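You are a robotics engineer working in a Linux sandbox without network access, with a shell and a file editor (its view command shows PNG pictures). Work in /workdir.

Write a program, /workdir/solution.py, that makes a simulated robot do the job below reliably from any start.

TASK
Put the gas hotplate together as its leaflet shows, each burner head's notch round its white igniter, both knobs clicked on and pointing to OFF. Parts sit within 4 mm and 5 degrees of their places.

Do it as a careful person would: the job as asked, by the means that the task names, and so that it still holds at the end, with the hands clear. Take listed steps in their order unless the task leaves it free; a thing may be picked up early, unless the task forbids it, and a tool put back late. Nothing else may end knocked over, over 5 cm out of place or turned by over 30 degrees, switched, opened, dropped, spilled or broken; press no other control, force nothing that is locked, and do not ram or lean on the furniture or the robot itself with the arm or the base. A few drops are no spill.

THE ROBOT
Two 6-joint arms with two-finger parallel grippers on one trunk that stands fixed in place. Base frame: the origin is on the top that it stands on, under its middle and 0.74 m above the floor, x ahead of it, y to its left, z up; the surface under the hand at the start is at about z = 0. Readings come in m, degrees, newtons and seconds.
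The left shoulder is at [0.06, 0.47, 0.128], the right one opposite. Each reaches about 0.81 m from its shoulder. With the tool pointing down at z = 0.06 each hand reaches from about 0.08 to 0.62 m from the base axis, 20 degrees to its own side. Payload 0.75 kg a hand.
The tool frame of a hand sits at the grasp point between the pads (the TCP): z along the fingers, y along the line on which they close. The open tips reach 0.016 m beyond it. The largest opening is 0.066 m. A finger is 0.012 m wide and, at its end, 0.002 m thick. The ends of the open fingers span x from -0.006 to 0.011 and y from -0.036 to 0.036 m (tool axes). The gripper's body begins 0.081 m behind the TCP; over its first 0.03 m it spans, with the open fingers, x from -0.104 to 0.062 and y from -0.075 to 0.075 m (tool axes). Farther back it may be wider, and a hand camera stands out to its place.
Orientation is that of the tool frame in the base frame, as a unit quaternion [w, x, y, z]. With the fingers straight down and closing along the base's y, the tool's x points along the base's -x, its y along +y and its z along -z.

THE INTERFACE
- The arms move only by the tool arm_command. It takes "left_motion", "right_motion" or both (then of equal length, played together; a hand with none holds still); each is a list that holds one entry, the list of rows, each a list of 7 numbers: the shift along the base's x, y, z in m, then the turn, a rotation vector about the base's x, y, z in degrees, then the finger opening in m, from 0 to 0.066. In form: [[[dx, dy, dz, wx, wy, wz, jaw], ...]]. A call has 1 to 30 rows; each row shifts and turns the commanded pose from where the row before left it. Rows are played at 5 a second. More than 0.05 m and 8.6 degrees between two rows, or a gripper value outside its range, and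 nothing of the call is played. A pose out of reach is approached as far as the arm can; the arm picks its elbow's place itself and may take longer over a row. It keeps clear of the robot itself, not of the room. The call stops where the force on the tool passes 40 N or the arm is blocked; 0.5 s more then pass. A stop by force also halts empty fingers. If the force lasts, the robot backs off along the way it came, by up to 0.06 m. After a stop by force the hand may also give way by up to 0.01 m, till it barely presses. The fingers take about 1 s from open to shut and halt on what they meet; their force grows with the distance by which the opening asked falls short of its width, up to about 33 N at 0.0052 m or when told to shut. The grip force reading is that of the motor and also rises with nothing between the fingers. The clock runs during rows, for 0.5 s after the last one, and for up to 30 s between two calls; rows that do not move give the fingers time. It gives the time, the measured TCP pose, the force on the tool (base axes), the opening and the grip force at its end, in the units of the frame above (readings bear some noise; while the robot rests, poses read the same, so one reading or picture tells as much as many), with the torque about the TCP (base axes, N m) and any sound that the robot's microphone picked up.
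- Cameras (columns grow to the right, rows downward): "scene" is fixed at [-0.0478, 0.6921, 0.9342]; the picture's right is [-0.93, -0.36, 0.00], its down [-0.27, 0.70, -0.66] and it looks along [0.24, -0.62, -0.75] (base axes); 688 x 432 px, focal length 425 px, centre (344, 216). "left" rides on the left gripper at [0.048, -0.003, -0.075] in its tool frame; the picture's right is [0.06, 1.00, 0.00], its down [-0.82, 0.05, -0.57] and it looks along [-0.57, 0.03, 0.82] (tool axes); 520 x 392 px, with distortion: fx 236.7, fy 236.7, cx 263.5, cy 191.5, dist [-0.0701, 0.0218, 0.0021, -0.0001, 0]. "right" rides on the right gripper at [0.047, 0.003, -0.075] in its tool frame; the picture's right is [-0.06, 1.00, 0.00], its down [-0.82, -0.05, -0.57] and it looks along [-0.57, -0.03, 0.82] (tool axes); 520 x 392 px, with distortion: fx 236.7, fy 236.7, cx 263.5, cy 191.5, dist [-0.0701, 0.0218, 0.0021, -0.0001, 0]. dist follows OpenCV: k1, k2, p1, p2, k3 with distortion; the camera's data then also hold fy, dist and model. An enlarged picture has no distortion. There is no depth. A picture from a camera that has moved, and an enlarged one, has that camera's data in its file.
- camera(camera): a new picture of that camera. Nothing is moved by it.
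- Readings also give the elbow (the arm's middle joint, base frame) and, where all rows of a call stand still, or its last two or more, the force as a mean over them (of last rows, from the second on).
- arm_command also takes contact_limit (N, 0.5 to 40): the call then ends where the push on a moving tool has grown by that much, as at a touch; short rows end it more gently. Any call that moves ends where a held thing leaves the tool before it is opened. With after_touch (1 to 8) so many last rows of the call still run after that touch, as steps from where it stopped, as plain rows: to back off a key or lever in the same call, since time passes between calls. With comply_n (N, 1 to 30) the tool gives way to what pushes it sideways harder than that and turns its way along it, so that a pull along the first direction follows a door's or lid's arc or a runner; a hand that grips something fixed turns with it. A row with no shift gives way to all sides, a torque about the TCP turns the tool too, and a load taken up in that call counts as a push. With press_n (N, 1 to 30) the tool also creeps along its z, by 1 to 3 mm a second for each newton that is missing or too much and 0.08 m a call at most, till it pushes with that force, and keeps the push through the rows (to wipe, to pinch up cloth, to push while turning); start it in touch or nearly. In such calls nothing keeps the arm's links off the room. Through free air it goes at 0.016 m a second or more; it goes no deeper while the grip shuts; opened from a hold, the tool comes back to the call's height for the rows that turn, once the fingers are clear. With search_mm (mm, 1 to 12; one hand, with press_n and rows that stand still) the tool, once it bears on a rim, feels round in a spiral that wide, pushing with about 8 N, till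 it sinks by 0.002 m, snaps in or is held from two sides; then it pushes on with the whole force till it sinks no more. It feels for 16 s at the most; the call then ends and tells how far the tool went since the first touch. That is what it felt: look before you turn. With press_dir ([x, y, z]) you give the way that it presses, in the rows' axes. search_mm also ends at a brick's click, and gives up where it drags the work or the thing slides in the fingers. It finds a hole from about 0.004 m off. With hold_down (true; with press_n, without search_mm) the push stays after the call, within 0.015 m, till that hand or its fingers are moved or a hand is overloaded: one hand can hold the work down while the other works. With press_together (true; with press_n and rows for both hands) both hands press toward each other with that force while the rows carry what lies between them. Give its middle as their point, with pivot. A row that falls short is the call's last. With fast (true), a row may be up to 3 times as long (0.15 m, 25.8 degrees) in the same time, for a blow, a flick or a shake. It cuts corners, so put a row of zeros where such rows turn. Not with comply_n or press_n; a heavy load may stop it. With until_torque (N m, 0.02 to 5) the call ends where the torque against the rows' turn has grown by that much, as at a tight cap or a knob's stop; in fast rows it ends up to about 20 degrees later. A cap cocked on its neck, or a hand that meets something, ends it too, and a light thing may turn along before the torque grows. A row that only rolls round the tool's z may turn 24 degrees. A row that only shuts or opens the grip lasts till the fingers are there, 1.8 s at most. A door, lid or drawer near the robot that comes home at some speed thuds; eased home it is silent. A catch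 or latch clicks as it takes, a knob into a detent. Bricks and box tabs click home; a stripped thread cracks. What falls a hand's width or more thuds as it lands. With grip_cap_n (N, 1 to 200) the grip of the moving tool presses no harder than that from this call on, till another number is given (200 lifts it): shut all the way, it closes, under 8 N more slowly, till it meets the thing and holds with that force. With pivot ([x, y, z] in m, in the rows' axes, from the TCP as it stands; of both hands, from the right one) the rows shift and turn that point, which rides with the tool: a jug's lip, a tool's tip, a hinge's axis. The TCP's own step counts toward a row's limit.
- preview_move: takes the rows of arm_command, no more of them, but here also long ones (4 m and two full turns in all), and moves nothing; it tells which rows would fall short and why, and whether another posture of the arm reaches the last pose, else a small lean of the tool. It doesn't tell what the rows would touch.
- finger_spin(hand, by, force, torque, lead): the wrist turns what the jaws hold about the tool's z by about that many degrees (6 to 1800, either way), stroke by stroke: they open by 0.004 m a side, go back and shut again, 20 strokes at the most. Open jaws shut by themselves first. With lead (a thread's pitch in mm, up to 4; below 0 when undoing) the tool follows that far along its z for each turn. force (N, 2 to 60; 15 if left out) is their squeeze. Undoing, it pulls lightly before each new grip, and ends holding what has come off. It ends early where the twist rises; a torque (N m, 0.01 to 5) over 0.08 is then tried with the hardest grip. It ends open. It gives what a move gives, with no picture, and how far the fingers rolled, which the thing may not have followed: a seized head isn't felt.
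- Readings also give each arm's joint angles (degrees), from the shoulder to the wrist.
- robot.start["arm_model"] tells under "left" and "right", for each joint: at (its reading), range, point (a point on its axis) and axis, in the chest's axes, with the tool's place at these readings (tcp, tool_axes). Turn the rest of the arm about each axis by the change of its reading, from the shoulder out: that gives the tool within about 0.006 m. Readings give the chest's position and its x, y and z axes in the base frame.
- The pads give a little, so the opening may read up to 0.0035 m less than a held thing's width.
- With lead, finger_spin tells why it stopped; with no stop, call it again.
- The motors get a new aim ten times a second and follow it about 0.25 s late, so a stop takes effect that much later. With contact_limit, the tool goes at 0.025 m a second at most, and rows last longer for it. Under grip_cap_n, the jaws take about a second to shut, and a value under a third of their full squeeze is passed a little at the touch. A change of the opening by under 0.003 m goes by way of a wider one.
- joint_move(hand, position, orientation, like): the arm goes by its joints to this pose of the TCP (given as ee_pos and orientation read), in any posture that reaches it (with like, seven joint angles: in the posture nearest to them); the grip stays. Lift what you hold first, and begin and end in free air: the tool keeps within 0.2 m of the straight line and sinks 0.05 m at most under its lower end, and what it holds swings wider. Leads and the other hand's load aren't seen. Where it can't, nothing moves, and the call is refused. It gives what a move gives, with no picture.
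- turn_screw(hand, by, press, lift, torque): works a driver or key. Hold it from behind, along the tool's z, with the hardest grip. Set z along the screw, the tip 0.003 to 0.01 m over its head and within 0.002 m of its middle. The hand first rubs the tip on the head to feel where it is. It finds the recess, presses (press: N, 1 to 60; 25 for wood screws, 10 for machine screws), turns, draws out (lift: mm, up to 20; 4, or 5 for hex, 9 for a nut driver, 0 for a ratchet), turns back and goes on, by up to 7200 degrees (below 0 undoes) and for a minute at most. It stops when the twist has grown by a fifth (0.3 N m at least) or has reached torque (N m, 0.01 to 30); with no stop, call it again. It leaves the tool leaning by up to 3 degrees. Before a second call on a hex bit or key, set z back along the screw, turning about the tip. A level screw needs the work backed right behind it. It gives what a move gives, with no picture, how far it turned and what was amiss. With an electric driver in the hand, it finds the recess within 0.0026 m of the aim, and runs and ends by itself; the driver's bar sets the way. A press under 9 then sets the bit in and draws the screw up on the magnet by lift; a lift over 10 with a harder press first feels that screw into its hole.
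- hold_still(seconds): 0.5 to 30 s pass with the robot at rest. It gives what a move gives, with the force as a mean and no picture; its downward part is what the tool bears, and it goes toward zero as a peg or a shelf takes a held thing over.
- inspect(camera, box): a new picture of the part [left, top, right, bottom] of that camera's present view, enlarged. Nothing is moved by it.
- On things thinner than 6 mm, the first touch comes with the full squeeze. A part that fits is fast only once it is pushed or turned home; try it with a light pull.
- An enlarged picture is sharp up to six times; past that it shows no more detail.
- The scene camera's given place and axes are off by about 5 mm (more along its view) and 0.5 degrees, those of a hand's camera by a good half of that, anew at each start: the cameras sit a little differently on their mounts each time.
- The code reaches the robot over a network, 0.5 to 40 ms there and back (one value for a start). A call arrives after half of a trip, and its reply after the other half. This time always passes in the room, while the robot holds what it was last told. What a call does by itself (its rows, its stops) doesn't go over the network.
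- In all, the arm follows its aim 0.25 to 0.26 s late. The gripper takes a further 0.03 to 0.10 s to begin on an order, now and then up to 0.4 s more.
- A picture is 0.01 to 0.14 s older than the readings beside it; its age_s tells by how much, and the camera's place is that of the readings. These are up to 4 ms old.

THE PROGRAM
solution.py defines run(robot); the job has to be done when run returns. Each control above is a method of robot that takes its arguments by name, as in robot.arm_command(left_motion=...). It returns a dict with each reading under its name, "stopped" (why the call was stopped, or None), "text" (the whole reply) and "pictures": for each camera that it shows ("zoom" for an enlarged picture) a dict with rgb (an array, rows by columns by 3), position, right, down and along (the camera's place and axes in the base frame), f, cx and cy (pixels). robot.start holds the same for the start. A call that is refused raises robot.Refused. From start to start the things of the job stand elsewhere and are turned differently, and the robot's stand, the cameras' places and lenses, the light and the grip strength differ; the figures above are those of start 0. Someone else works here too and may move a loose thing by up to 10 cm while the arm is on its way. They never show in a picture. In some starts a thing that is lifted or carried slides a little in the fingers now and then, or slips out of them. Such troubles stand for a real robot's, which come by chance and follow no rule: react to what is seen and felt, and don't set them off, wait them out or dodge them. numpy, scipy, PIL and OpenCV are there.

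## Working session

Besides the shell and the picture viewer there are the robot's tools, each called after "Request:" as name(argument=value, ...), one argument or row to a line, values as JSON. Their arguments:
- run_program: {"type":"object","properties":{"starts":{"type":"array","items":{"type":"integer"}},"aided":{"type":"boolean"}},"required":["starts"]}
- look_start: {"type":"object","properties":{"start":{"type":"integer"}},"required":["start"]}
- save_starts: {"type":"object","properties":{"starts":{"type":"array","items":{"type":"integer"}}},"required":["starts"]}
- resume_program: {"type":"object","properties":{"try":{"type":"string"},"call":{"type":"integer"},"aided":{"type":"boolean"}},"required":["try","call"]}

Start 0 reads:
time: 0.0
left_ee_pos: [0.3302, 0.1277, 0.2403]
left_orientation: [-0.004, 0.001, 1.0, 0.005]
left_force: [-0.3, 0.7, 0.8]
left_torque: [-0.01, -0.02, -0.01]
left_finger_gap: 0.0661
left_gripper_force: 0.1
left_joint angles: [51.7, 16.4, 0.0, 65.8, 0.0, 98.5, 51.6]
left_elbow: [0.1484, 0.3605, 0.3984]
right_ee_pos: [0.3118, -0.1684, 0.2405]
right_orientation: [-0.003, -0.001, 1.0, -0.004]
right_force: [0.1, -0.3, 0.6]
right_torque: [0.02, -0.02, -0.03]
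right_finger_gap: 0.0661
right_gripper_force: 0.1
right_joint angles: [50.2, 7.0, 0.0, 78.8, 0.0, 94.8, 50.0]
right_elbow: [0.1223, -0.3956, 0.4206]
chest position: [0.0, 0.0001, 0.1279]
chest axes: [[1.0, 0.0004, 0.0], [-0.0004, 1.0, 0.0], [0.0, 0.0, 1.0]]
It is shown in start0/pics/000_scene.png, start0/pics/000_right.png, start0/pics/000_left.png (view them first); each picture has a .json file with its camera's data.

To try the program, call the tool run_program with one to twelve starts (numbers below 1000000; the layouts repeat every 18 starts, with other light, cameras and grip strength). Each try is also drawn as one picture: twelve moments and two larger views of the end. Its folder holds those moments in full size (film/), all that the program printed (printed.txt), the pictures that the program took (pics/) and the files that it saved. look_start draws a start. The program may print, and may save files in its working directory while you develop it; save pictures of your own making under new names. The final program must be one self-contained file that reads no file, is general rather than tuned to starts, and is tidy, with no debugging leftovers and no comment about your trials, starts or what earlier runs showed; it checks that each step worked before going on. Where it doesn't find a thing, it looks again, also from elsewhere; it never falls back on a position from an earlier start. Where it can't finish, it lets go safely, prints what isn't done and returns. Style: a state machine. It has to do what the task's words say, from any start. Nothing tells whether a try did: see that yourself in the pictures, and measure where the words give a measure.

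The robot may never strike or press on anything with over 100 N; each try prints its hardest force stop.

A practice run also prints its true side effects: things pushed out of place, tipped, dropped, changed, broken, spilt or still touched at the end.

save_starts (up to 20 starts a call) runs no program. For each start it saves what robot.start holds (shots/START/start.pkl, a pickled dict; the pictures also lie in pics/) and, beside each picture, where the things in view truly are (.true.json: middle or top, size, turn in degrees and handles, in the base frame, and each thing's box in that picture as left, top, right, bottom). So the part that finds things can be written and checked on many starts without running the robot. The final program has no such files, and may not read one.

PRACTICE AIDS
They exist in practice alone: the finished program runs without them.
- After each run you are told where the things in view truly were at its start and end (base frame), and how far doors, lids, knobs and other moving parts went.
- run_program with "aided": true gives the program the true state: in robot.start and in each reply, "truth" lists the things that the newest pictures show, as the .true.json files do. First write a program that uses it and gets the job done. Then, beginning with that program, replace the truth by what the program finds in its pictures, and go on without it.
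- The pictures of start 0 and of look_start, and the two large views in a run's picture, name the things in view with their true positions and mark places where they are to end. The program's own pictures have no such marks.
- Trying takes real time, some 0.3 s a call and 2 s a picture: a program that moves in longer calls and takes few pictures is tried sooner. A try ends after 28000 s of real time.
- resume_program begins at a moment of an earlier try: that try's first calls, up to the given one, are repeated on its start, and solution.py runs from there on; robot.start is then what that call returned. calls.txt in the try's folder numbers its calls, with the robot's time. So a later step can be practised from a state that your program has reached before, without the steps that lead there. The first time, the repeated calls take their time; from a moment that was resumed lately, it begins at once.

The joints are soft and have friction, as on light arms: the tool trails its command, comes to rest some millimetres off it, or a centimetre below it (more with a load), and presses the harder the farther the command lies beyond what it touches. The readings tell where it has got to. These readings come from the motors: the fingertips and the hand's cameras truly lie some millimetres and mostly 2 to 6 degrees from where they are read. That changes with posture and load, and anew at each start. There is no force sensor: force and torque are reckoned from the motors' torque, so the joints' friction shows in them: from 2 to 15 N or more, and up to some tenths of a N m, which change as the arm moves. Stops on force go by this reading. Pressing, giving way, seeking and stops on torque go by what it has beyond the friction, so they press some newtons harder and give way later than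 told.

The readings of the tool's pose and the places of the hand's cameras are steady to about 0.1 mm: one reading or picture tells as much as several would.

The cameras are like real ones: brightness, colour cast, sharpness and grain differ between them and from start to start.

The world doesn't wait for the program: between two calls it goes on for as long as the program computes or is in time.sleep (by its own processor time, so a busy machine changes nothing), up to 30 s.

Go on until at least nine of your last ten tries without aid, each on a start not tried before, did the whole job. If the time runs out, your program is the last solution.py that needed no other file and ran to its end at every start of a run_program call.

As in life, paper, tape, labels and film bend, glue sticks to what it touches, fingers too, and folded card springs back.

```bash
cd /workdir; ls -laR . | head -50; for f in start0/pics/*.json; do echo $f; cat $f; echo; done; nproc; free -g; python3 -c "import cv2, scipy, numpy; print(cv2.__version__, scipy.__version__, numpy.__version__)"; pip list 2>/dev/null
```

```text
.:
total 16
drwxr-xr-x  4 agent agent 4096 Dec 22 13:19 .
drwxr-xr-x 22 root  root  4096 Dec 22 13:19 ..
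drwxr-xr-x  2 agent agent 4096 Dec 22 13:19 pics
drwxr-xr-x  3 agent agent 4096 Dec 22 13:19 start0

./pics:
total 8
drwxr-xr-x 2 agent agent 4096 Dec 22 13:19 .
drwxr-xr-x 4 agent agent 4096 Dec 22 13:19 ..

./start0:
total 12
drwxr-xr-x 3 agent agent 4096 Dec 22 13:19 .
drwxr-xr-x 4 agent agent 4096 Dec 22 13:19 ..
drwxr-xr-x 2 agent agent 4096 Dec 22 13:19 pics

./start0/pics:
total 972
drwxr-xr-x 2 agent agent   4096 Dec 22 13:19 .
drwxr-xr-x 3 agent agent   4096 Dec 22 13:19 ..
-rw-r--r-- 1 agent agent    276 Jan  1  1970 000_left.json
-rw-r--r-- 1 agent agent 265940 Jan  1  1970 000_left.png
-rw-r--r-- 1 agent agent    277 Jan  1  1970 000_right.json
-rw-r--r-- 1 agent agent 240363 Jan  1  1970 000_right.png
-rw-r--r-- 1 agent agent    200 Jan  1  1970 000_scene.json
-rw-r--r-- 1 agent agent 466054 Jan  1  1970 000_scene.png
start0/pics/000_left.json
{"position": [0.2834, 0.1235, 0.3164], "right": [-0.0585, 0.9982, 0.0103], "down": [0.8212, 0.0422, 0.5692], "along": [0.5677, 0.0417, -0.8222], "f": 236.7, "cx": 263.5, "cy": 191.5, "fy": 236.7, "dist": [-0.0701, 0.0218, 0.0021, -0.0001, 0], "model": "radial", "age_s": 0.02}
start0/pics/000_right.json
{"position": [0.2654, -0.1645, 0.317], "right": [0.057, 0.9983, -0.0097], "down": [0.8201, -0.0413, 0.5707], "along": [0.5694, -0.0405, -0.821], "f": 236.7, "cx": 263.5, "cy": 191.5, "fy": 236.7, "dist": [-0.0701, 0.0218, 0.0021, -0.0001, 0], "model": "radial", "age_s": 0.049}
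start0/pics/000_scene.json
{"position": [-0.0478, 0.6921, 0.9342], "right": [-0.9329, -0.3601, 0.0], "down": [-0.2693, 0.6977, -0.6638], "along": [0.2391, -0.6193, -0.7479], "f": 424.9, "cx": 344.0, "cy": 216.0, "age_s": 0.036}
2
               total        used        free      shared  buff/cache   available
Mem:               3           0           3           0           0           3
Swap:              0           0           0
4.12.0 1.16.1 2.3.5
```

View /workdir/start0/pics/000_scene.png

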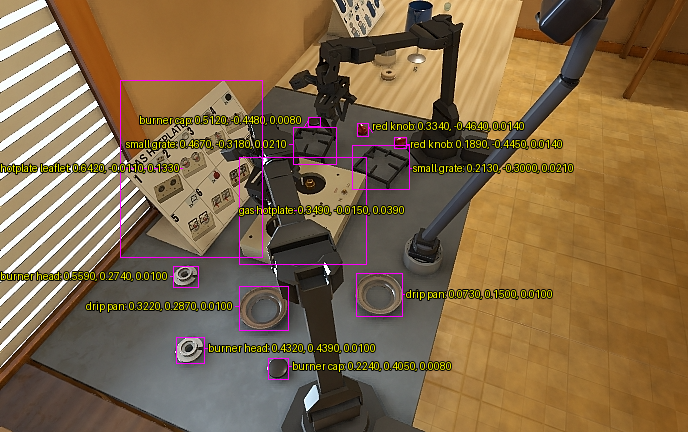

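View /workdir/start0/pics/000_right.png

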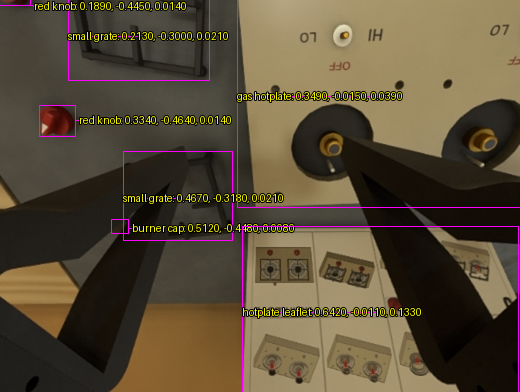

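View /workdir/start0/pics/000_left.png

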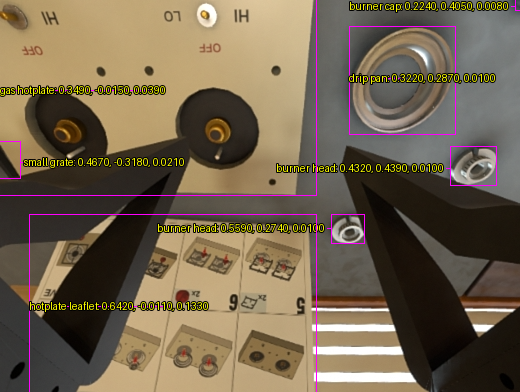

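Request:
save_starts(
  starts=[0,1,2,3,4,5,6,7,8,9,10,11,12,13,14,15,16,17],
)

```text
shots/0: start.pkl, pics/000_scene.true.json, pics/000_right.true.json, pics/000_left.true.json
shots/1: start.pkl, pics/000_scene.true.json, pics/000_right.true.json, pics/000_left.true.json
shots/2: start.pkl, pics/000_scene.true.json, pics/000_right.true.json, pics/000_left.true.json
shots/3: start.pkl, pics/000_scene.true.json, pics/000_right.true.json, pics/000_left.true.json
shots/4: start.pkl, pics/000_scene.true.json, pics/000_right.true.json, pics/000_left.true.json
shots/5: start.pkl, pics/000_scene.true.json, pics/000_right.true.json, pics/000_left.true.json
shots/6: start.pkl, pics/000_scene.true.json, pics/000_right.true.json, pics/000_left.true.json
shots/7: start.pkl, pics/000_scene.true.json, pics/000_right.true.json, pics/000_left.true.json
shots/8: start.pkl, pics/000_scene.true.json, pics/000_right.true.json, pics/000_left.true.json
shots/9: start.pkl, pics/000_scene.true.json, pics/000_right.true.json, pics/000_left.true.json
shots/10: start.pkl, pics/000_scene.true.json, pics/000_right.true.json, pics/000_left.true.json
shots/11: start.pkl, pics/000_scene.true.json, pics/000_right.true.json, pics/000_left.true.json
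shots/12: start.pkl, pics/000_scene.true.json, pics/000_right.true.json, pics/000_left.true.json
shots/13: start.pkl, pics/000_scene.true.json, pics/000_right.true.json, pics/000_left.true.json
shots/14: start.pkl, pics/000_scene.true.json, pics/000_right.true.json, pics/000_left.true.json
shots/15: start.pkl, pics/000_scene.true.json, pics/000_right.true.json, pics/000_left.true.json
shots/16: start.pkl, pics/000_scene.true.json, pics/000_right.true.json, pics/000_left.true.json
shots/17: start.pkl, pics/000_scene.true.json, pics/000_right.true.json, pics/000_left.true.json
```

Request:
look_start(
  start=1,
)

```text
time: 0.0
left_ee_pos: [0.3071, 0.1772, 0.2948]
left_orientation: [-0.003, 0.0, 1.0, 0.004]
left_force: [0.2, -0.5, 0.7]
left_torque: [-0.03, 0.04, 0.0]
left_finger_gap: 0.0662
left_gripper_force: 0.1
left_joint angles: [49.8, 6.8, 0.0, 68.5, 0.0, 105.2, 49.7]
left_elbow: [0.1221, 0.3972, 0.4166]
right_ee_pos: [0.3289, -0.1324, 0.2398]
right_orientation: [-0.004, 0.0, 1.0, -0.005]
right_force: [0.7, -0.7, -0.2]
right_torque: [0.04, 0.0, 0.01]
right_finger_gap: 0.0659
right_gripper_force: 0.0
right_joint angles: [51.5, 15.3, 0.0, 67.4, 0.1, 98.1, 51.4]
right_elbow: [0.1432, -0.3627, 0.4011]
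chest position: [0.0001, -0.0, 0.128]
chest axes: [[1.0, 0.0, 0.0], [0.0, 1.0, 0.0], [0.0, 0.0, 1.0]]
pictures: runs/002_start1/pics/000_scene.png, runs/002_start1/pics/000_right.png, runs/002_start1/pics/000_left.png
```

```bash
cd /workdir; cat shots/0/pics/000_scene.true.json; echo; python3 -c "
import pickle
d=pickle.load(open('shots/0/start.pkl','rb'))
for k,v in d.items():
    if k=='pictures':
        for c,p in v.items(): print(c,{a:(b if a!='rgb' else b.shape) for a,b in p.items()})
    else: print(k,':',v)
"; python3 --version; python3 -c "import matplotlib" ; python3 -c "import torch"; python3 -c "import sklearn"; which gcc g++ cc; python3 - <<E
import pkgutil
print([m.name for m in pkgutil.iter_modules() if 'site-packages' in str(m.module_finder.path) or 'dist-packages' in str(m.module_finder.path)])
E
```

```text
{"time_s": 0.0, "things": [{"name": "drip pan", "centre": [0.322, 0.287, 0.01], "size": [0.116, 0.116, 0.02], "yaw": -104.0, "tilt": 0, "foot_top_z": [0.0, 0.02], "box": [239, 286, 288, 330]}, {"name": "burner head", "centre": [0.559, 0.274, 0.01], "size": [0.06, 0.06, 0.02], "yaw": 105.0, "tilt": 0, "foot_top_z": [0.0, 0.02], "box": [173, 266, 198, 287]}, {"name": "burner cap", "centre": [0.224, 0.405, 0.008], "size": [0.045, 0.045, 0.015], "yaw": 44.0, "tilt": 0, "foot_top_z": [0.0, 0.015], "box": [268, 358, 288, 379]}, {"name": "small grate", "centre": [0.467, -0.318, 0.021], "size": [0.139, 0.139, 0.042], "yaw": -85.0, "tilt": 0, "foot_top_z": [0.0, 0.042], "box": [293, 127, 336, 164]}, {"name": "drip pan", "centre": [0.073, 0.15, 0.01], "size": [0.116, 0.116, 0.02], "yaw": 154.0, "tilt": 0, "foot_top_z": [0.0, 0.02], "box": [356, 273, 402, 316]}, {"name": "burner head", "centre": [0.432, 0.439, 0.01], "size": [0.06, 0.06, 0.02], "yaw": 114.0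, "tilt": 0, "foot_top_z": [0.0, 0.02], "box": [176, 337, 204, 363]}, {"name": "burner cap", "centre": [0.512, -0.448, 0.008], "size": [0.045, 0.045, 0.015], "yaw": -166.0, "tilt": 0, "foot_top_z": [0.0, 0.015], "box": [308, 117, 320, 126]}, {"name": "small grate", "centre": [0.213, -0.3, 0.021], "size": [0.139, 0.139, 0.042], "yaw": -102.0, "tilt": 0, "foot_top_z": [0.0, 0.042], "box": [352, 145, 409, 189]}, {"name": "red knob", "centre": [0.189, -0.445, 0.014], "size": [0.038, 0.038, 0.027], "yaw": -50.0, "tilt": 0, "foot_top_z": [0.0, 0.027], "box": [394, 137, 406, 148]}, {"name": "red knob", "centre": [0.334, -0.464, 0.014], "size": [0.038, 0.038, 0.027], "yaw": -134.0, "tilt": 0, "foot_top_z": [0.0, 0.027], "box": [357, 123, 368, 136]}, {"name": "gas hotplate", "centre": [0.349, -0.015, 0.039], "size": [0.362, 0.239, 0.077], "yaw": -90.0, "tilt": 0, "foot_top_z": [0.0, 0.077], "box": [239, 157, 366, 264]}, {"name": "hotplate leaflet", "centre": [0.642, -0.011, 0.133], "size": [0.42, 0.193, 0.265], "yaw": -93.0, "tilt": 0, "foot_top_z": [0.0, 0.265], "box": [120, 80, 262, 257]}]}
stopped : None
text : time: 0.0
left_ee_pos: [0.3302, 0.1277, 0.2403]
left_orientation: [-0.004, 0.001, 1.0, 0.005]
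left_force: [-0.3, 0.7, 0.8]
left_torque: [-0.01, -0.02, -0.01]
left_finger_gap: 0.0661
left_gripper_force: 0.1
left_joint angles: [51.7, 16.4, 0.0, 65.8, 0.0, 98.5, 51.6]
left_elbow: [0.1484, 0.3605, 0.3984]
right_ee_pos: [0.3118, -0.1684, 0.2405]
right_orientation: [-0.003, -0.001, 1.0, -0.004]
right_force: [0.1, -0.3, 0.6]
right_torque: [0.02, -0.02, -0.03]
right_finger_gap: 0.0661
right_gripper_force: 0.1
right_joint angles: [50.2, 7.0, 0.0, 78.8, 0.0, 94.8, 50.0]
right_elbow: [0.1223, -0.3956, 0.4206]
chest position: [0.0, 0.0001, 0.1279]
chest axes: [[1.0, 0.0004, 0.0], [-0.0004, 1.0, 0.0], [0.0, 0.0, 1.0]]
time : 0.0
left_ee_pos : [0.3302, 0.1277, 0.2403]
left_orientation : [-0.004, 0.001, 1.0, 0.005]
left_force : [-0.3, 0.7, 0.8]
left_torque : [-0.01, -0.02, -0.01]
left_finger_gap : 0.0661
left_gripper_force : 0.1
left_joint angles : [51.7, 16.4, 0.0, 65.8, 0.0, 98.5, 51.6]
left_elbow : [0.1484, 0.3605, 0.3984]
right_ee_pos : [0.3118, -0.1684, 0.2405]
right_orientation : [-0.003, -0.001, 1.0, -0.004]
right_force : [0.1, -0.3, 0.6]
right_torque : [0.02, -0.02, -0.03]
right_finger_gap : 0.0661
right_gripper_force : 0.1
right_joint angles : [50.2, 7.0, 0.0, 78.8, 0.0, 94.8, 50.0]
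right_elbow : [0.1223, -0.3956, 0.4206]
chest position : [0.0, 0.0001, 0.1279]
chest axes : [[1.0, 0.0004, 0.0], [-0.0004, 1.0, 0.0], [0.0, 0.0, 1.0]]
scene {'position': array([-0.0478,  0.6921,  0.9342]), 'right': array([-0.9329, -0.3601,  0.    ]), 'down': array([-0.2693,  0.6977, -0.6638]), 'along': array([ 0.2391, -0.6193, -0.7479]), 'f': 424.9, 'cx': 344.0, 'cy': 216.0, 'age_s': 0.036, 'rgb': (432, 688, 3)}
right {'position': array([ 0.2654, -0.1645,  0.317 ]), 'right': array([ 0.057 ,  0.9983, -0.0097]), 'down': array([ 0.8201, -0.0413,  0.5707]), 'along': array([ 0.5694, -0.0405, -0.821 ]), 'f': 236.7, 'cx': 263.5, 'cy': 191.5, 'fy': 236.7, 'dist': array([-0.0701,  0.0218,  0.0021, -0.0001,  0.    ]), 'model': 'radial', 'age_s': 0.049, 'rgb': (392, 520, 3)}
left {'position': array([0.2834, 0.1235, 0.3164]), 'right': array([-0.0585,  0.9982,  0.0103]), 'down': array([0.8212, 0.0422, 0.5692]), 'along': array([ 0.5677,  0.0417, -0.8222]), 'f': 236.7, 'cx': 263.5, 'cy': 191.5, 'fy': 236.7, 'dist': array([-0.0701,  0.0218,  0.0021, -0.0001,  0.    ]), 'model': 'radial', 'age_s': 0.02, 'rgb': (392, 520, 3)}
arm_model : {'left': {'at': [51.72, 16.37, 0.0, 65.82, -0.01, 98.55, 51.57], 'range': [[-175.0, 175.0], [-104.0, 70.0], [0.0, 0.0], [2.0, 178.0], [-175.0, 175.0], [-105.0, 126.0], [-175.0, 175.0]], 'point': [[0.06, 0.47, -0.048], [0.06, 0.47, 0.0], [0.06, 0.47, 0.0], [0.1478, 0.3588, 0.2711], [0.2705, 0.2032, 0.2983], [0.3319, 0.1255, 0.3118], [0.3311, 0.1265, 0.2071]], 'axis': [[0.0, 0.0, -1.0], [0.785, 0.6195, 0.0], [0.0, 0.0, 0.0], [0.785, 0.6195, 0.0], [-0.6138, 0.7777, -0.1358], [0.785, 0.6195, 0.0002], [0.0079, -0.0103, 0.9999]], 'slides': [False, False, False, False, False, False, False], 'tcp': [0.3304, 0.1275, 0.1121], 'tool_axes': [[-1.0, 0.0017, 0.0071], [0.0018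, 0.9999, 0.0103], [-0.0071, 0.0103, -0.9999]]}, 'right': {'at': [50.15, 7.0, 0.0, 78.83, -0.04, 94.81, 50.0], 'range': [[-175.0, 175.0], [-104.0, 70.0], [0.0, 0.0], [2.0, 178.0], [-175.0, 175.0], [-105.0, 126.0], [-175.0, 175.0]], 'point': [[0.06, -0.47, -0.048], [0.06, -0.47, 0.0], [0.06, -0.47, 0.0], [0.1213, -0.3966, 0.2905], [0.2491, -0.2434, 0.3051], [0.313, -0.1668, 0.3124], [0.3123, -0.1678, 0.2076]], 'axis': [[0.0, 0.0, 1.0], [-0.7677, 0.6408, 0.0], [0.0, 0.0, 0.0], [-0.7677, 0.6408, 0.0], [0.6391, 0.7657, 0.0728], [-0.7677, 0.6408, -0.0006], [-0.0066, -0.0089, -0.9999]], 'slides': [False, False, False, False, False, False, False], 'tcp': [0.3118, -0.1686, 0.1126], 'tool_axes': [[-1.0, -0.0018, 0.0058], [-0.0019, 1.0, -0.0089], [-0.0058, -0.0089, -0.9999]]}}
Python 3.13.15
['OpenGL', 'PIL', 'absl', 'etils', 'fsspec', 'glfw', 'importlib_resources', 'mujoco', 'numpy', 'scipy', 'typing_extensions', 'zipp']Traceback (most recent call last):
  File "<string>", line 1, in <module>
    import matplotlib
ModuleNotFoundError: No module named 'matplotlib'
Traceback (most recent call last):
  File "<string>", line 1, in <module>
    import torch
ModuleNotFoundError: No module named 'torch'
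Traceback (most recent call last):
  File "<string>", line 1, in <module>
    import sklearn
ModuleNotFoundError: No module named 'sklearn'
which: no gcc in (/usr/local/sbin:/usr/local/bin:/usr/sbin:/usr/bin:/sbin:/bin)
which: no g++ in (/usr/local/sbin:/usr/local/bin:/usr/sbin:/usr/bin:/sbin:/bin)
which: no cc in (/usr/local/sbin:/usr/local/bin:/usr/sbin:/usr/bin:/sbin:/bin)
```

View /workdir/runs/002_start1/pics/000_scene.png

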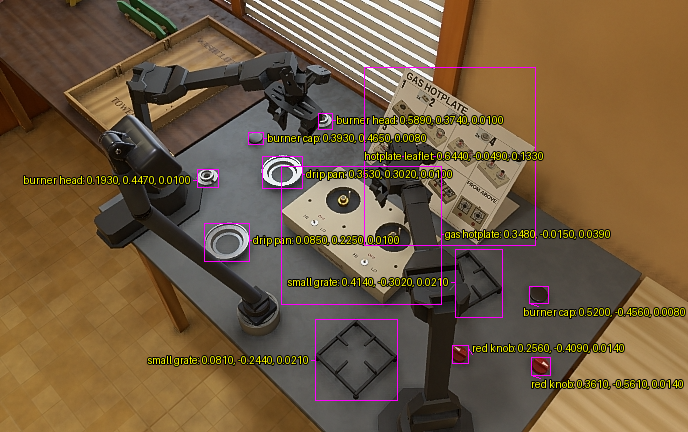

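```bash
cd /workdir; mkdir -p dev; cat > dev/mont.py <<'E'
import cv2, numpy as np, sys
def mont(files, cols, out, scale=1.0, label=True):
    ims=[]
    for f in files:
        im=cv2.imread(f) if isinstance(f,str) else f.copy()
        if scale!=1: im=cv2.resize(im,None,fx=scale,fy=scale,interpolation=cv2.INTER_AREA if scale<1 else cv2.INTER_CUBIC)
        if label and isinstance(f,str): cv2.putText(im,f[-34:],(3,12),cv2.FONT_HERSHEY_SIMPLEX,0.4,(0,255,255),1)
        ims.append(im)
    h=max(i.shape[0] for i in ims); w=max(i.shape[1] for i in ims)
    rows=(len(ims)+cols-1)//cols
    M=np.zeros((rows*h,cols*w,3),np.uint8)
    for k,i in enumerate(ims):
        r,c=divmod(k,cols); M[r*h:r*h+i.shape[0],c*w:c*w+i.shape[1]]=i
    cv2.imwrite(out,M)
if __name__=='__main__':
    mont(sys.argv[4:],int(sys.argv[2]),sys.argv[1],float(sys.argv[3]))
E
python3 dev/mont.py pics/m1.png 3 1 shots/{0..8}/pics/000_scene.png; python3 dev/mont.py pics/m2.png 3 1 shots/{9..17}/pics/000_scene.png
python3 - <<'E'
import json,pickle
for s in range(18):
    d=pickle.load(open(f'shots/{s}/start.pkl','rb'))
    p=d['pictures']['scene']
    print('==',s,p['position'],p['f'],p['rgb'].shape,d['left_ee_pos'],d['right_ee_pos'],d['chest position'],d['arm_model']['left']['point'][1],d['pictures']['left']['f'])
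    T={}
    for c in ['scene','left','right']:
        for t in json.load(open(f'shots/{s}/pics/000_{c}.true.json'))['things']:
            T.setdefault((t['name'],tuple(t['centre'])),(t,c))
    for k in sorted(T):
        t,c=T[k]; print('   ',t['name'],t['centre'],t['size'],t['yaw'],t['tilt'] or '',c if c!='scene' else '') if s in (1,2,3,4) else None
E
```

```text
== 0 [-0.0478  0.6921  0.9342] 424.9 (432, 688, 3) [0.3302, 0.1277, 0.2403] [0.3118, -0.1684, 0.2405] [0.0, 0.0001, 0.1279] [0.06, 0.47, 0.0] 236.7
== 1 [-0.3554 -0.6227  1.3043] 593.5 (432, 688, 3) [0.3071, 0.1772, 0.2948] [0.3289, -0.1324, 0.2398] [0.0001, -0.0, 0.128] [0.06, 0.47, 0.0] 236.7
    burner cap [0.393, 0.465, 0.008] [0.045, 0.045, 0.015] -163.0  
    burner cap [0.52, -0.456, 0.008] [0.045, 0.045, 0.015] -92.0  
    burner head [0.193, 0.447, 0.01] [0.06, 0.06, 0.02] 179.0  
    burner head [0.589, 0.374, 0.01] [0.06, 0.06, 0.02] 69.0  
    drip pan [0.085, 0.225, 0.01] [0.116, 0.116, 0.02] -148.0  
    drip pan [0.353, 0.302, 0.01] [0.116, 0.116, 0.02] -95.0  
    gas hotplate [0.348, -0.015, 0.039] [0.362, 0.239, 0.077] -90.0  
    hotplate leaflet [0.644, -0.049, 0.133] [0.42, 0.193, 0.265] -92.0  
    red knob [0.256, -0.409, 0.014] [0.038, 0.038, 0.027] 8.0  
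    red knob [0.361, -0.561, 0.014] [0.038, 0.038, 0.027] -179.0  
    small grate [0.081, -0.244, 0.021] [0.139, 0.139, 0.042] -2.0  
    small grate [0.414, -0.302, 0.021] [0.139, 0.139, 0.042] -105.0  
== 2 [-0.2833  0.5876  0.8712] 593.5 (432, 688, 3) [0.3392, 0.1034, 0.2669] [0.3114, -0.1688, 0.2405] [0.0, 0.0001, 0.128] [0.06, 0.47, 0.0] 236.7
    burner cap [0.209, -0.383, 0.008] [0.045, 0.045, 0.015] 162.0  
    burner cap [0.33, 0.242, 0.008] [0.045, 0.045, 0.015] 166.0  
    burner head [0.188, 0.493, 0.01] [0.06, 0.06, 0.02] -5.0  
    burner head [0.43, 0.286, 0.01] [0.06, 0.06, 0.02] -104.0  
    drip pan [0.135, 0.175, 0.01] [0.116, 0.116, 0.02] -97.0  
    drip pan [0.342, 0.437, 0.01] [0.116, 0.116, 0.02] -6.0  
    gas hotplate [0.349, -0.015, 0.039] [0.362, 0.239, 0.077] -90.0  
    hotplate leaflet [0.586, 0.006, 0.133] [0.42, 0.193, 0.265] -90.0  
    red knob [0.194, -0.24, 0.014] [0.038, 0.038, 0.027] 130.0  
    red knob [0.429, -0.536, 0.014] [0.038, 0.038, 0.027] -87.0  
    small grate [0.335, -0.314, 0.021] [0.139, 0.139, 0.042] -88.0  
    small grate [0.613, -0.37, 0.021] [0.139, 0.139, 0.042] -62.0  
== 3 [-0.4781  0.9691  1.4437] 593.5 (432, 688, 3) [0.3465, 0.0764, 0.2386] [0.3958, -0.4704, 0.2352] [0.0, -0.0, 0.1278] [0.06, 0.47, 0.0] 236.7
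    burner cap [0.309, 0.396, 0.008] [0.045, 0.045, 0.015] -76.0  
    burner cap [0.611, -0.448, 0.008] [0.045, 0.045, 0.015] -171.0  
    burner head [0.411, 0.388, 0.01] [0.06, 0.06, 0.02] -156.0  
    burner head [0.572, 0.253, 0.01] [0.06, 0.06, 0.02] 88.0  
    drip pan [0.113, 0.158, 0.01] [0.116, 0.116, 0.02] -72.0  
    drip pan [0.388, 0.223, 0.01] [0.116, 0.116, 0.02] 125.0  
    gas hotplate [0.348, -0.065, 0.039] [0.362, 0.239, 0.077] -90.0  
    hotplate leaflet [0.642, -0.032, 0.133] [0.42, 0.193, 0.265] -92.0  
    red knob [0.283, -0.489, 0.014] [0.038, 0.038, 0.027] 102.0  
    red knob [0.437, -0.548, 0.014] [0.038, 0.038, 0.027] -55.0  
    small grate [0.08, -0.31, 0.021] [0.139, 0.139, 0.042] -84.0  
    small grate [0.443, -0.369, 0.021] [0.139, 0.139, 0.042] -67.0  
== 4 [-0.1239 -0.7028  0.8885] 396.8 (432, 688, 3) [0.3191, 0.1546, 0.2405] [0.3138, -0.1648, 0.2848] [-0.0002, -0.0001, 0.1281] [0.06, 0.47, 0.0] 236.7
    burner cap [0.265, -0.376, 0.008] [0.045, 0.045, 0.015] 82.0  
    burner cap [0.517, 0.419, 0.008] [0.045, 0.045, 0.015] -2.0  
    burner head [0.23, 0.384, 0.01] [0.06, 0.06, 0.02] 35.0  
    burner head [0.344, 0.178, 0.01] [0.06, 0.06, 0.02] -167.0  
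    drip pan [0.103, 0.204, 0.01] [0.116, 0.116, 0.02] 44.0  
    drip pan [0.585, 0.221, 0.01] [0.116, 0.116, 0.02] 54.0  
    gas hotplate [0.349, -0.065, 0.039] [0.362, 0.239, 0.077] -90.0  
    hotplate leaflet [0.633, -0.149, 0.133] [0.42, 0.193, 0.265] -85.0  
    red knob [0.215, -0.525, 0.014] [0.038, 0.038, 0.027] 70.0  
    red knob [0.316, -0.467, 0.014] [0.038, 0.038, 0.027] 5.0  
    small grate [0.132, -0.287, 0.021] [0.139, 0.139, 0.042] 171.0  
    small grate [0.396, -0.341, 0.021] [0.139, 0.139, 0.042] -98.0  
== 5 [-0.1824 -0.7707  1.2261] 551.4 (432, 688, 3) [0.2996, 0.1896, 0.305] [0.3507, -0.0524, 0.2383] [0.0001, 0.0001, 0.1279] [0.06, 0.47, 0.0] 236.7
== 6 [-0.014  -0.5709  1.0378] 417.1 (432, 688, 3) [0.3271, 0.1373, 0.24] [0.3374, -0.1073, 0.2394] [0.0001, -0.0, 0.1281] [0.06, 0.47, 0.0] 236.7
== 7 [-0.064   0.6733  1.0189] 420.4 (432, 688, 3) [0.2945, 0.1978, 0.2677] [0.3385, -0.105, 0.239] [-0.0, 0.0001, 0.1281] [0.06, 0.47, 0.0] 236.7
== 8 [-0.3943  0.9721  1.1078] 593.5 (432, 688, 3) [0.3221, 0.3045, 0.2763] [0.3971, -0.4703, 0.2715] [0.0, 0.0002, 0.1279] [0.06, 0.47, 0.0] 236.7
== 9 [-0.1304  1.0817  0.8599] 593.5 (432, 688, 3) [0.2895, 0.0231, 0.2386] [0.2991, -0.2926, 0.324] [-0.0001, 0.0001, 0.128] [0.06, 0.47, 0.0] 236.7
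== 10 [-0.4097 -1.0004  1.4856] 593.5 (432, 688, 3) [0.2986, 0.1917, 0.2614] [0.3373, -0.1085, 0.2387] [-0.0, 0.0001, 0.128] [0.06, 0.47, 0.0] 236.7
== 11 [0.0072 0.8637 0.8402] 466.5 (432, 688, 3) [0.3079, 0.1755, 0.2406] [0.3288, -0.1318, 0.2399] [-0.0001, -0.0002, 0.1279] [0.06, 0.47, 0.0] 236.7
== 12 [-0.2909 -1.1966  1.3877] 593.5 (432, 688, 3) [0.3095, 0.1729, 0.2401] [0.3341, -0.1179, 0.2701] [-0.0, -0.0, 0.1278] [0.06, 0.47, 0.0] 236.7
== 13 [-0.117  -0.4098  1.0247] 447.2 (432, 688, 3) [0.2911, 0.2019, 0.2946] [0.3968, -0.4703, 0.2904] [-0.0, 0.0001, 0.1281] [0.06, 0.47, 0.0] 236.7
== 14 [-0.3491  1.316   1.3143] 593.5 (432, 688, 3) [0.3239, 0.1443, 0.2811] [0.3263, -0.1375, 0.2402] [-0.0001, -0.0, 0.128] [0.06, 0.47, 0.0] 236.7
== 15 [-0.3581 -0.6981  0.5633] 520.7 (432, 688, 3) [0.3093, 0.174, 0.2409] [0.3472, -0.0699, 0.2385] [-0.0, 0.0, 0.1281] [0.06, 0.47, 0.0] 236.7
== 16 [-0.713  -1.3668  1.1249] 593.5 (432, 688, 3) [0.3066, 0.1775, 0.2607] [0.3548, -0.6843, 0.2275] [-0.0001, 0.0, 0.1278] [0.06, 0.47, 0.0] 236.7
== 17 [ 0.0575 -0.5713  0.933 ] 394.2 (432, 688, 3) [0.2811, 0.2168, 0.3104] [0.3482, -0.0646, 0.2395] [-0.0001, 0.0001, 0.1278] [0.06, 0.47, 0.0] 236.7
```

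View /workdir/pics/m1.png

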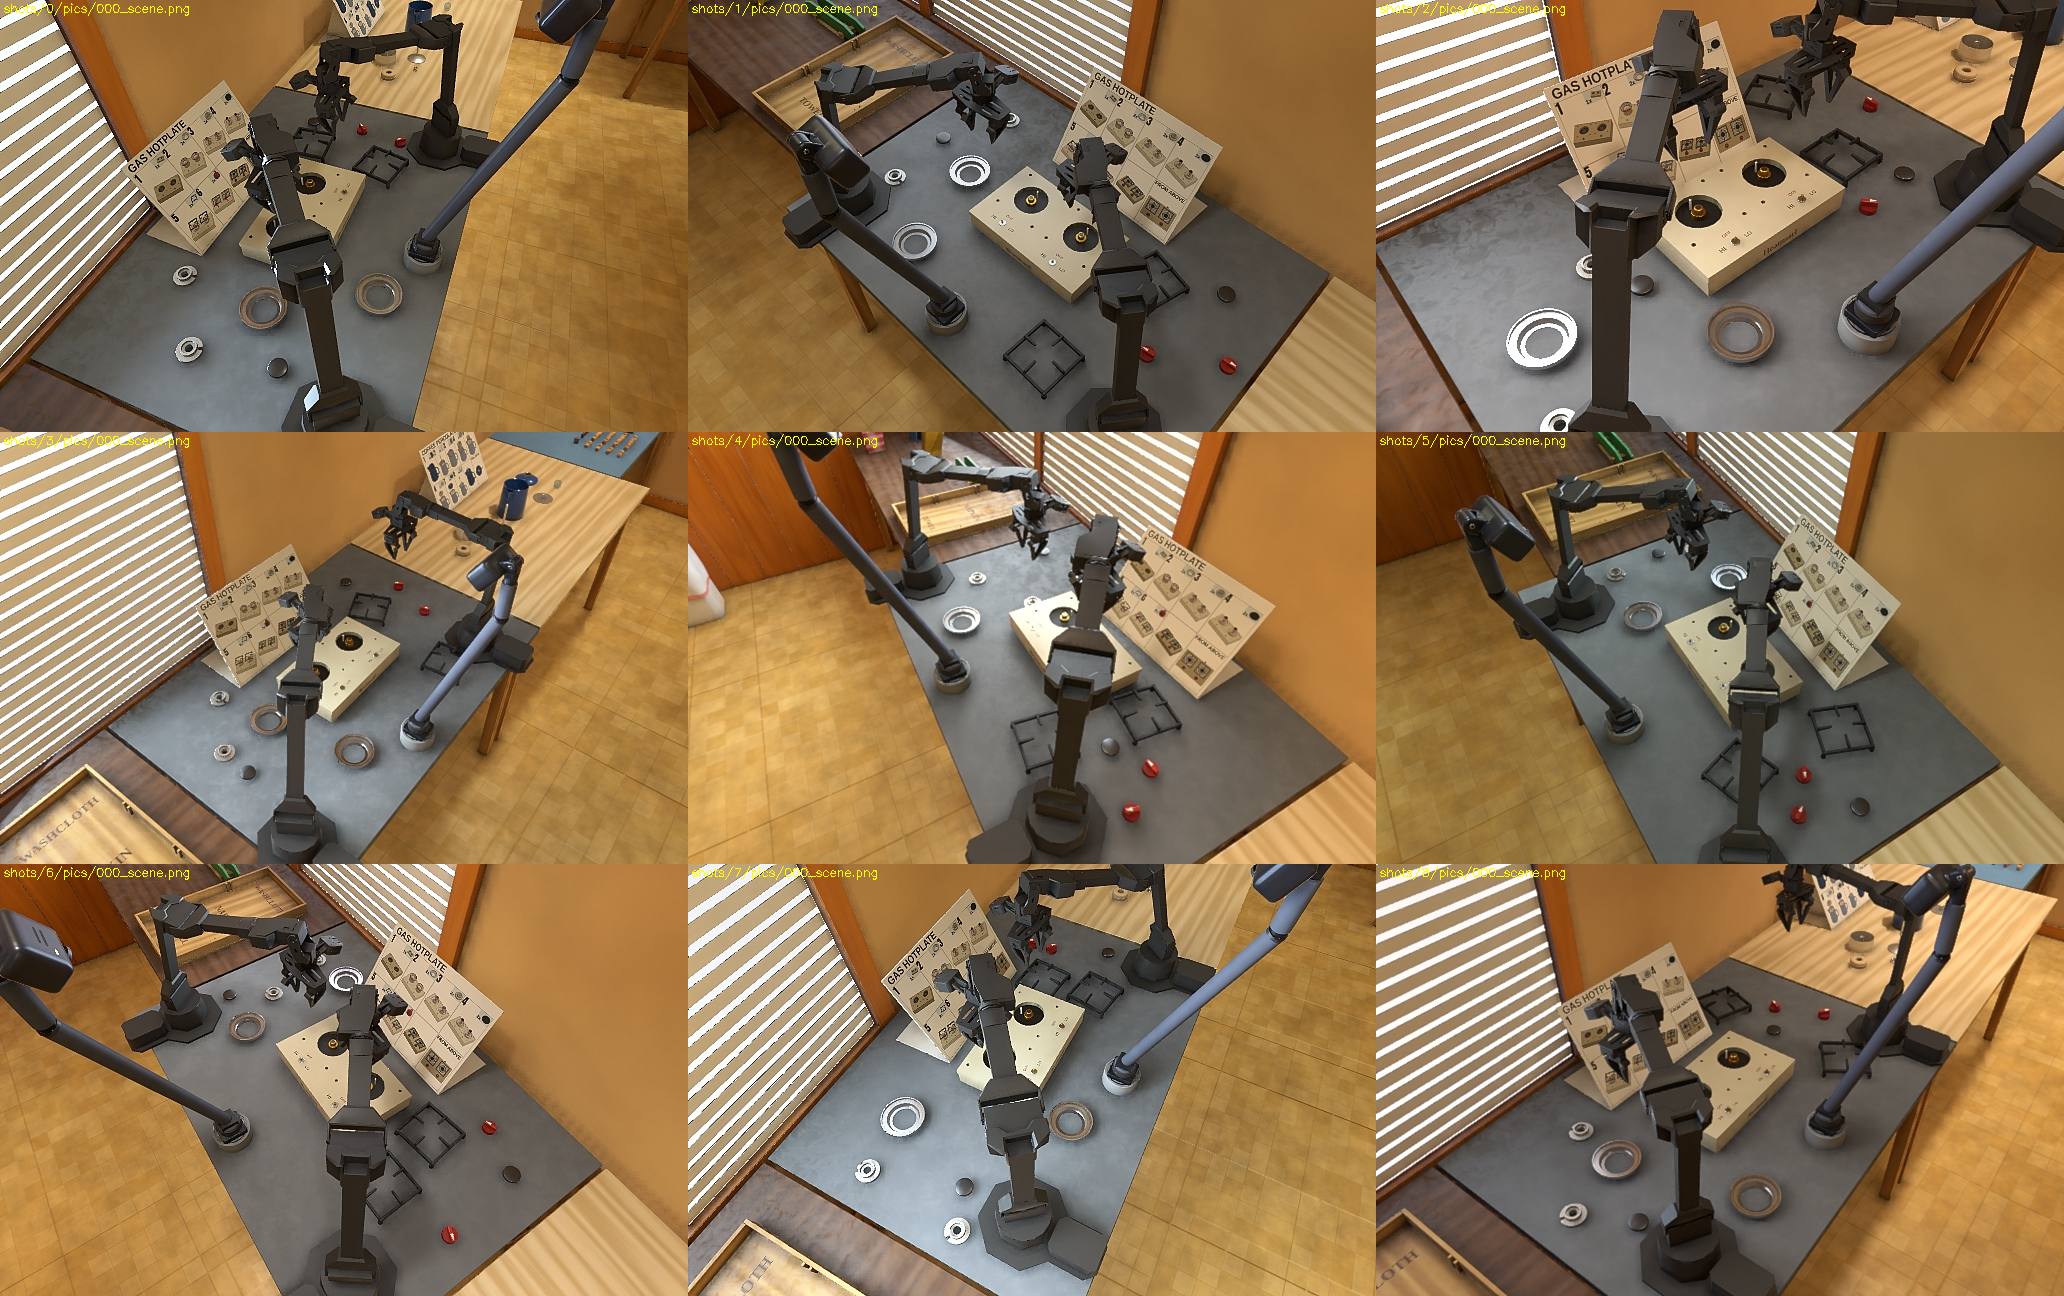

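View /workdir/pics/m2.png

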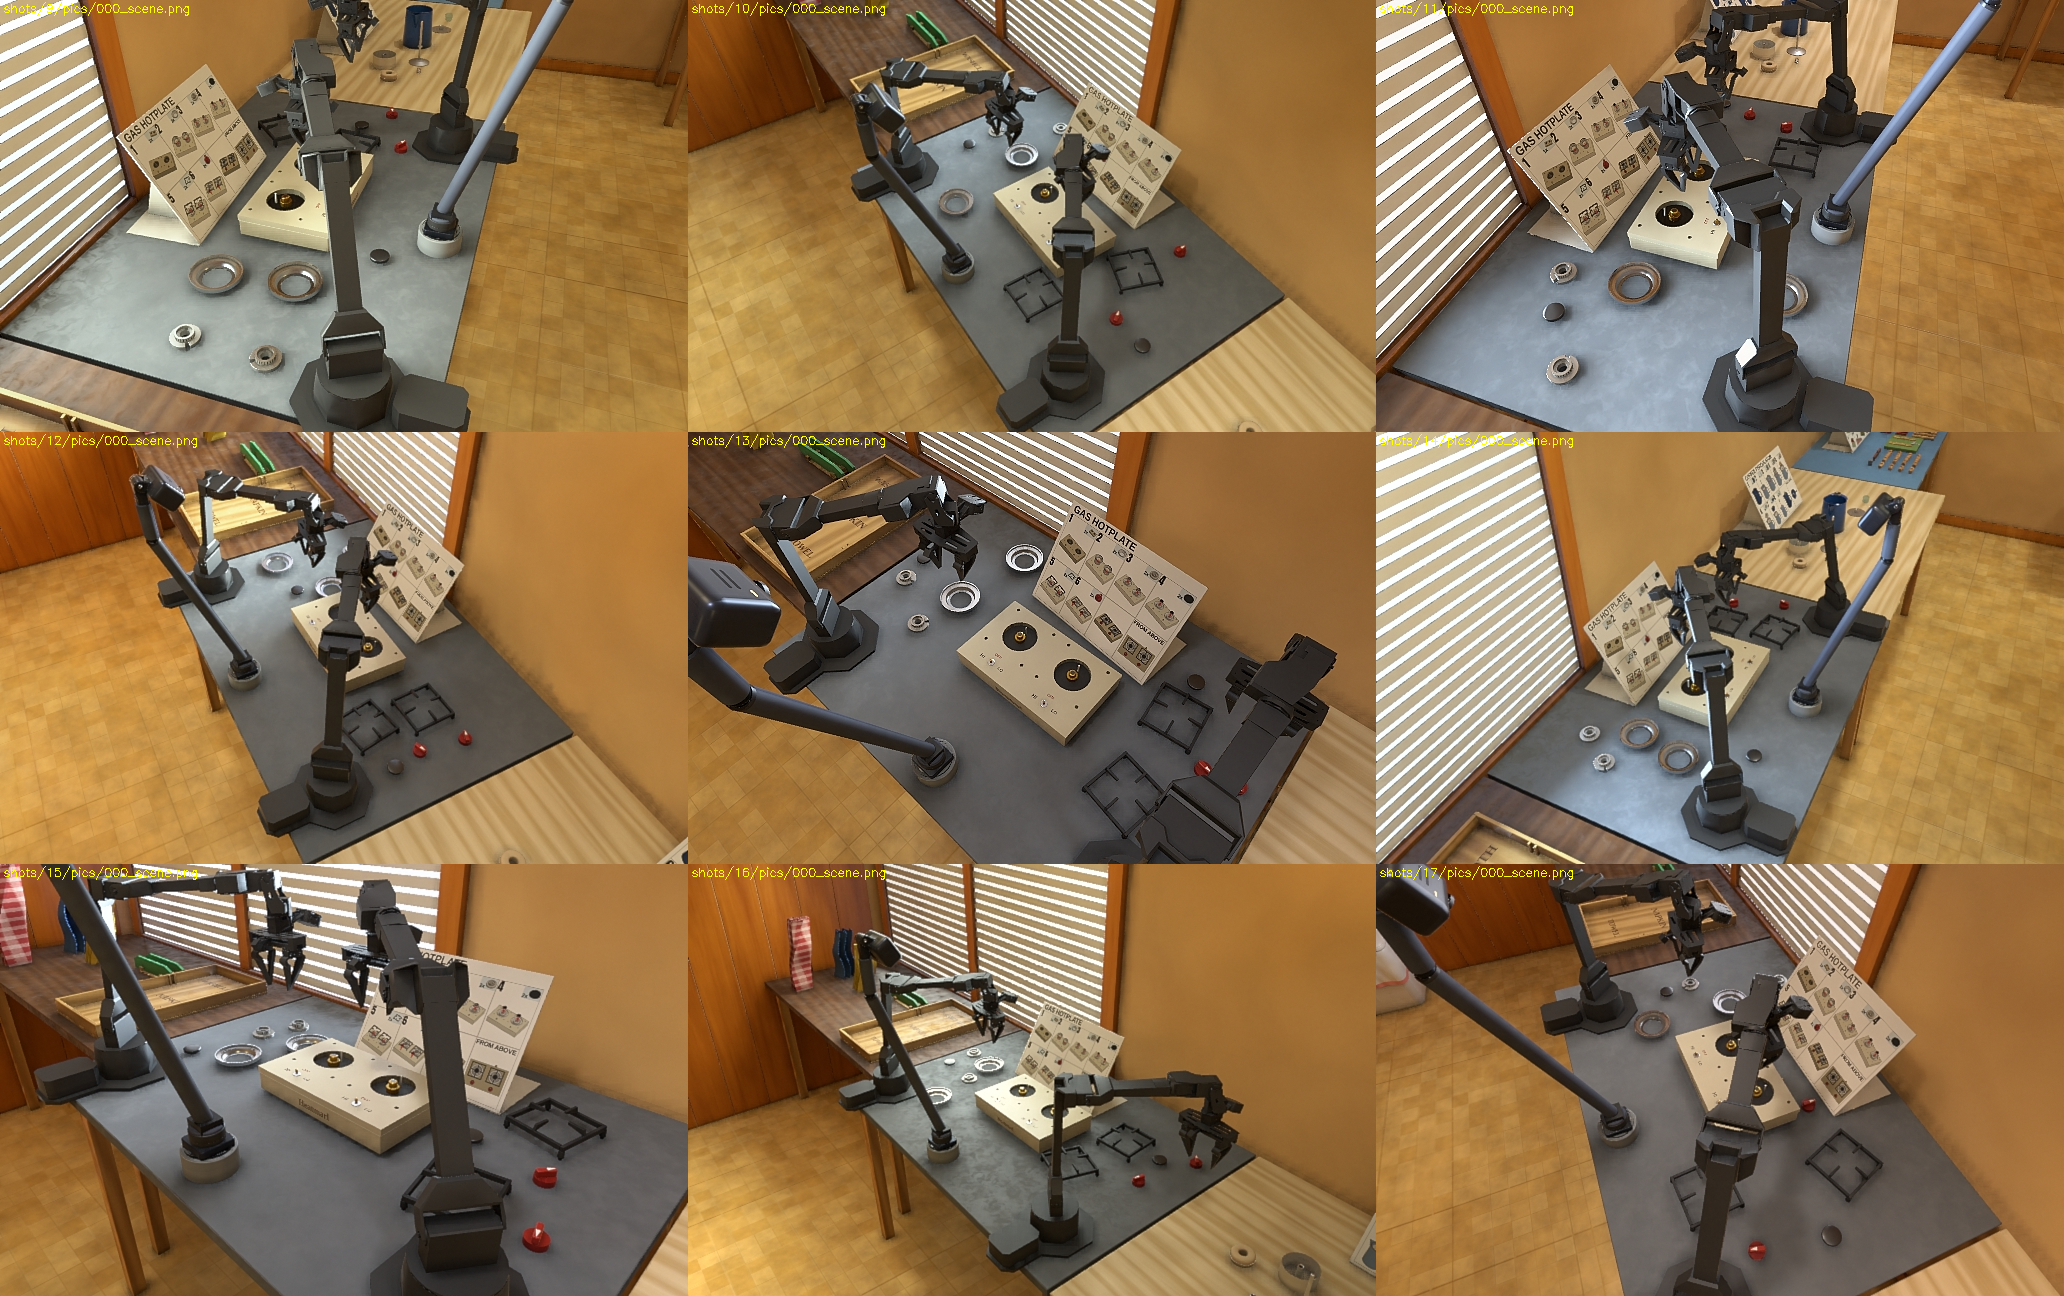

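```bash
cd /workdir; python3 - <<'E'
import json,pickle
for s in range(18):
    T={}
    for c in ['scene','left','right']:
        for t in json.load(open(f'shots/{s}/pics/000_{c}.true.json'))['things']:
            T.setdefault((t['name'],tuple(t['centre'])),t)
    print(s,' '.join(f"{k[0].split()[-1][:4]}({int(k[1][0]*1000)},{int(k[1][1]*1000)}"+(f",{int(T[k]['yaw'])})" if k[0][:3] in('gas','hot') else ')') for k in sorted(T)), {tuple(t['size']) for t in T.values() if t['name'][:3]=='gas'} if s<2 else '')
E
cat > solution.py <<'E'
import numpy as np
def proj(p,X):
    d=np.array(X)-p['position']
    z=d@p['along']
    return p['cx']+p['f']*(d@p['right'])/z, p['cy']+p['f']*(d@p['down'])/z
def run(robot):
    s=robot.start
    print(s['truth'] if 'truth' in s else None)
    print([m for m in dir(robot) if not m.startswith('_')])
    r=robot.inspect(camera='scene',box=[335,60,530,255])
    print(r['text'], {k:(v if k!='rgb' else v.shape) for k,v in r['pictures']['zoom'].items()}, r.keys())
    r=robot.inspect(camera='scene',box=[340,70,450,180])
    r=robot.inspect(camera='scene',box=[420,100,530,210])
    r=robot.inspect(camera='scene',box=[365,145,475,255])
    r=robot.inspect(camera='scene',box=[270,165,440,310])
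    r=robot.inspect(camera='left',box=[100,0,400,200])
    print(r['text'], {k:(v if k!='rgb' else v.shape) for k,v in r['pictures']['zoom'].items()})
    r=robot.arm_command(left_motion=[[[0,0,0.01,0,0,0,0.066]]])
    print(r['text'], r.keys(), r['pictures'].keys())
    r=robot.camera(camera='left')
    print(r['text'], r.keys(), r['pictures'].keys())
E
```

```text
0 cap(224,405) cap(512,-448) head(432,439) head(559,274) pan(73,150) pan(322,287) hotp(349,-15,-90) leaf(642,-11,-93) knob(189,-445) knob(334,-464) grat(213,-300) grat(467,-318) {(0.362, 0.239, 0.077)}
1 cap(393,465) cap(520,-456) head(193,447) head(589,374) pan(85,225) pan(353,302) hotp(348,-15,-90) leaf(644,-49,-92) knob(256,-409) knob(361,-561) grat(81,-244) grat(414,-302) {(0.362, 0.239, 0.077)}
2 cap(209,-383) cap(330,242) head(188,493) head(430,286) pan(135,175) pan(342,437) hotp(349,-15,-90) leaf(586,6,-90) knob(194,-240) knob(429,-536) grat(335,-314) grat(613,-370) 
3 cap(309,396) cap(611,-448) head(411,388) head(572,253) pan(113,158) pan(388,223) hotp(348,-65,-90) leaf(642,-32,-92) knob(283,-489) knob(437,-548) grat(80,-310) grat(443,-369) 
4 cap(265,-376) cap(517,419) head(230,384) head(344,178) pan(103,204) pan(585,221) hotp(349,-65,-90) leaf(633,-149,-85) knob(215,-525) knob(316,-467) grat(132,-287) grat(396,-341) 
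5 cap(380,-478) cap(381,564) head(216,543) pan(208,325) pan(521,338) hotp(348,35,-90) leaf(639,25,-91) knob(245,-420) knob(315,-345) grat(183,-266) grat(468,-294) 
6 cap(215,478) cap(542,-500) head(342,402) head(553,459) pan(200,315) pan(578,313) hotp(348,-15,-90) leaf(636,-2,-89) knob(311,-525) knob(590,-372) grat(252,-342) grat(439,-297) 
7 cap(225,-468) cap(226,468) head(186,563) head(462,544) pan(69,188) pan(470,383) hotp(298,35,-90) leaf(559,-34,-89) knob(408,-393) knob(477,-389) grat(187,-261) grat(364,-237) 
8 cap(200,474) cap(336,-287) head(331,544) head(501,357) ring(305,-795) pan(31,267) pan(359,375) hotp(298,35,-90) leaf(583,41,-92) knob(251,-448) knob(398,-390) grat(93,-282) grat(534,-296) 
9 cap(117,92) cap(339,-503) head(239,438) head(409,437) pan(263,233) pan(434,264) hotp(349,-65,-90) leaf(629,-27,-87) knob(189,-402) knob(269,-606) grat(328,-351) grat(546,-394) 
10 cap(296,-509) cap(310,468) head(430,476) head(638,353) pan(128,241) pan(434,309) hotp(348,-15,-90) leaf(632,43,-86) knob(290,-402) knob(609,-325) grat(141,-206) grat(440,-304) 
11 cap(437,-488) cap(525,432) head(438,539) head(565,330) pan(77,241) pan(393,312) hotp(348,35,-90) leaf(618,38,-93) knob(204,-409) knob(335,-447) grat(145,-256) grat(470,-305) 
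12 cap(245,-486) cap(310,300) head(479,493) pan(306,470) pan(422,252) hotp(348,-15,-90) leaf(630,106,-87) knob(333,-471) knob(468,-495) grat(237,-336) grat(414,-355) 
13 cap(422,534) cap(592,-340) head(242,351) head(332,513) pan(384,325) pan(626,289) hotp(348,-15,-90) leaf(610,-40,-96) knob(399,-470) knob(418,-548) grat(233,-366) grat(469,-352) 
14 cap(61,259) cap(541,-410) head(435,464) head(536,392) pan(251,361) pan(401,331) hotp(298,35,-90) leaf(579,22,-89) knob(254,-480) knob(435,-408) grat(222,-303) grat(412,-277) 
15 cap(230,462) cap(401,-277) head(431,424) head(536,395) pan(289,336) pan(459,263) hotp(348,-15,-90) leaf(608,-57,-89) knob(238,-495) knob(381,-436) grat(231,-361) grat(535,-378) 
16 cap(334,512) cap(498,-452) head(323,350) head(457,521) bask(405,-965) ring(355,-845) pan(150,305) pan(440,385) hotp(349,-15,-90) leaf(587,71,-90) stem(285,-1035) knob(373,-481) knob(573,-530) grat(259,-303) grat(480,-326) 
17 cap(278,474) cap(379,-442) head(367,483) head(666,382) pan(187,338) pan(460,339) hotp(348,35,-90) leaf(643,41,-89) knob(210,-407) knob(503,-116) grat(153,-245) grat(496,-304) 
```

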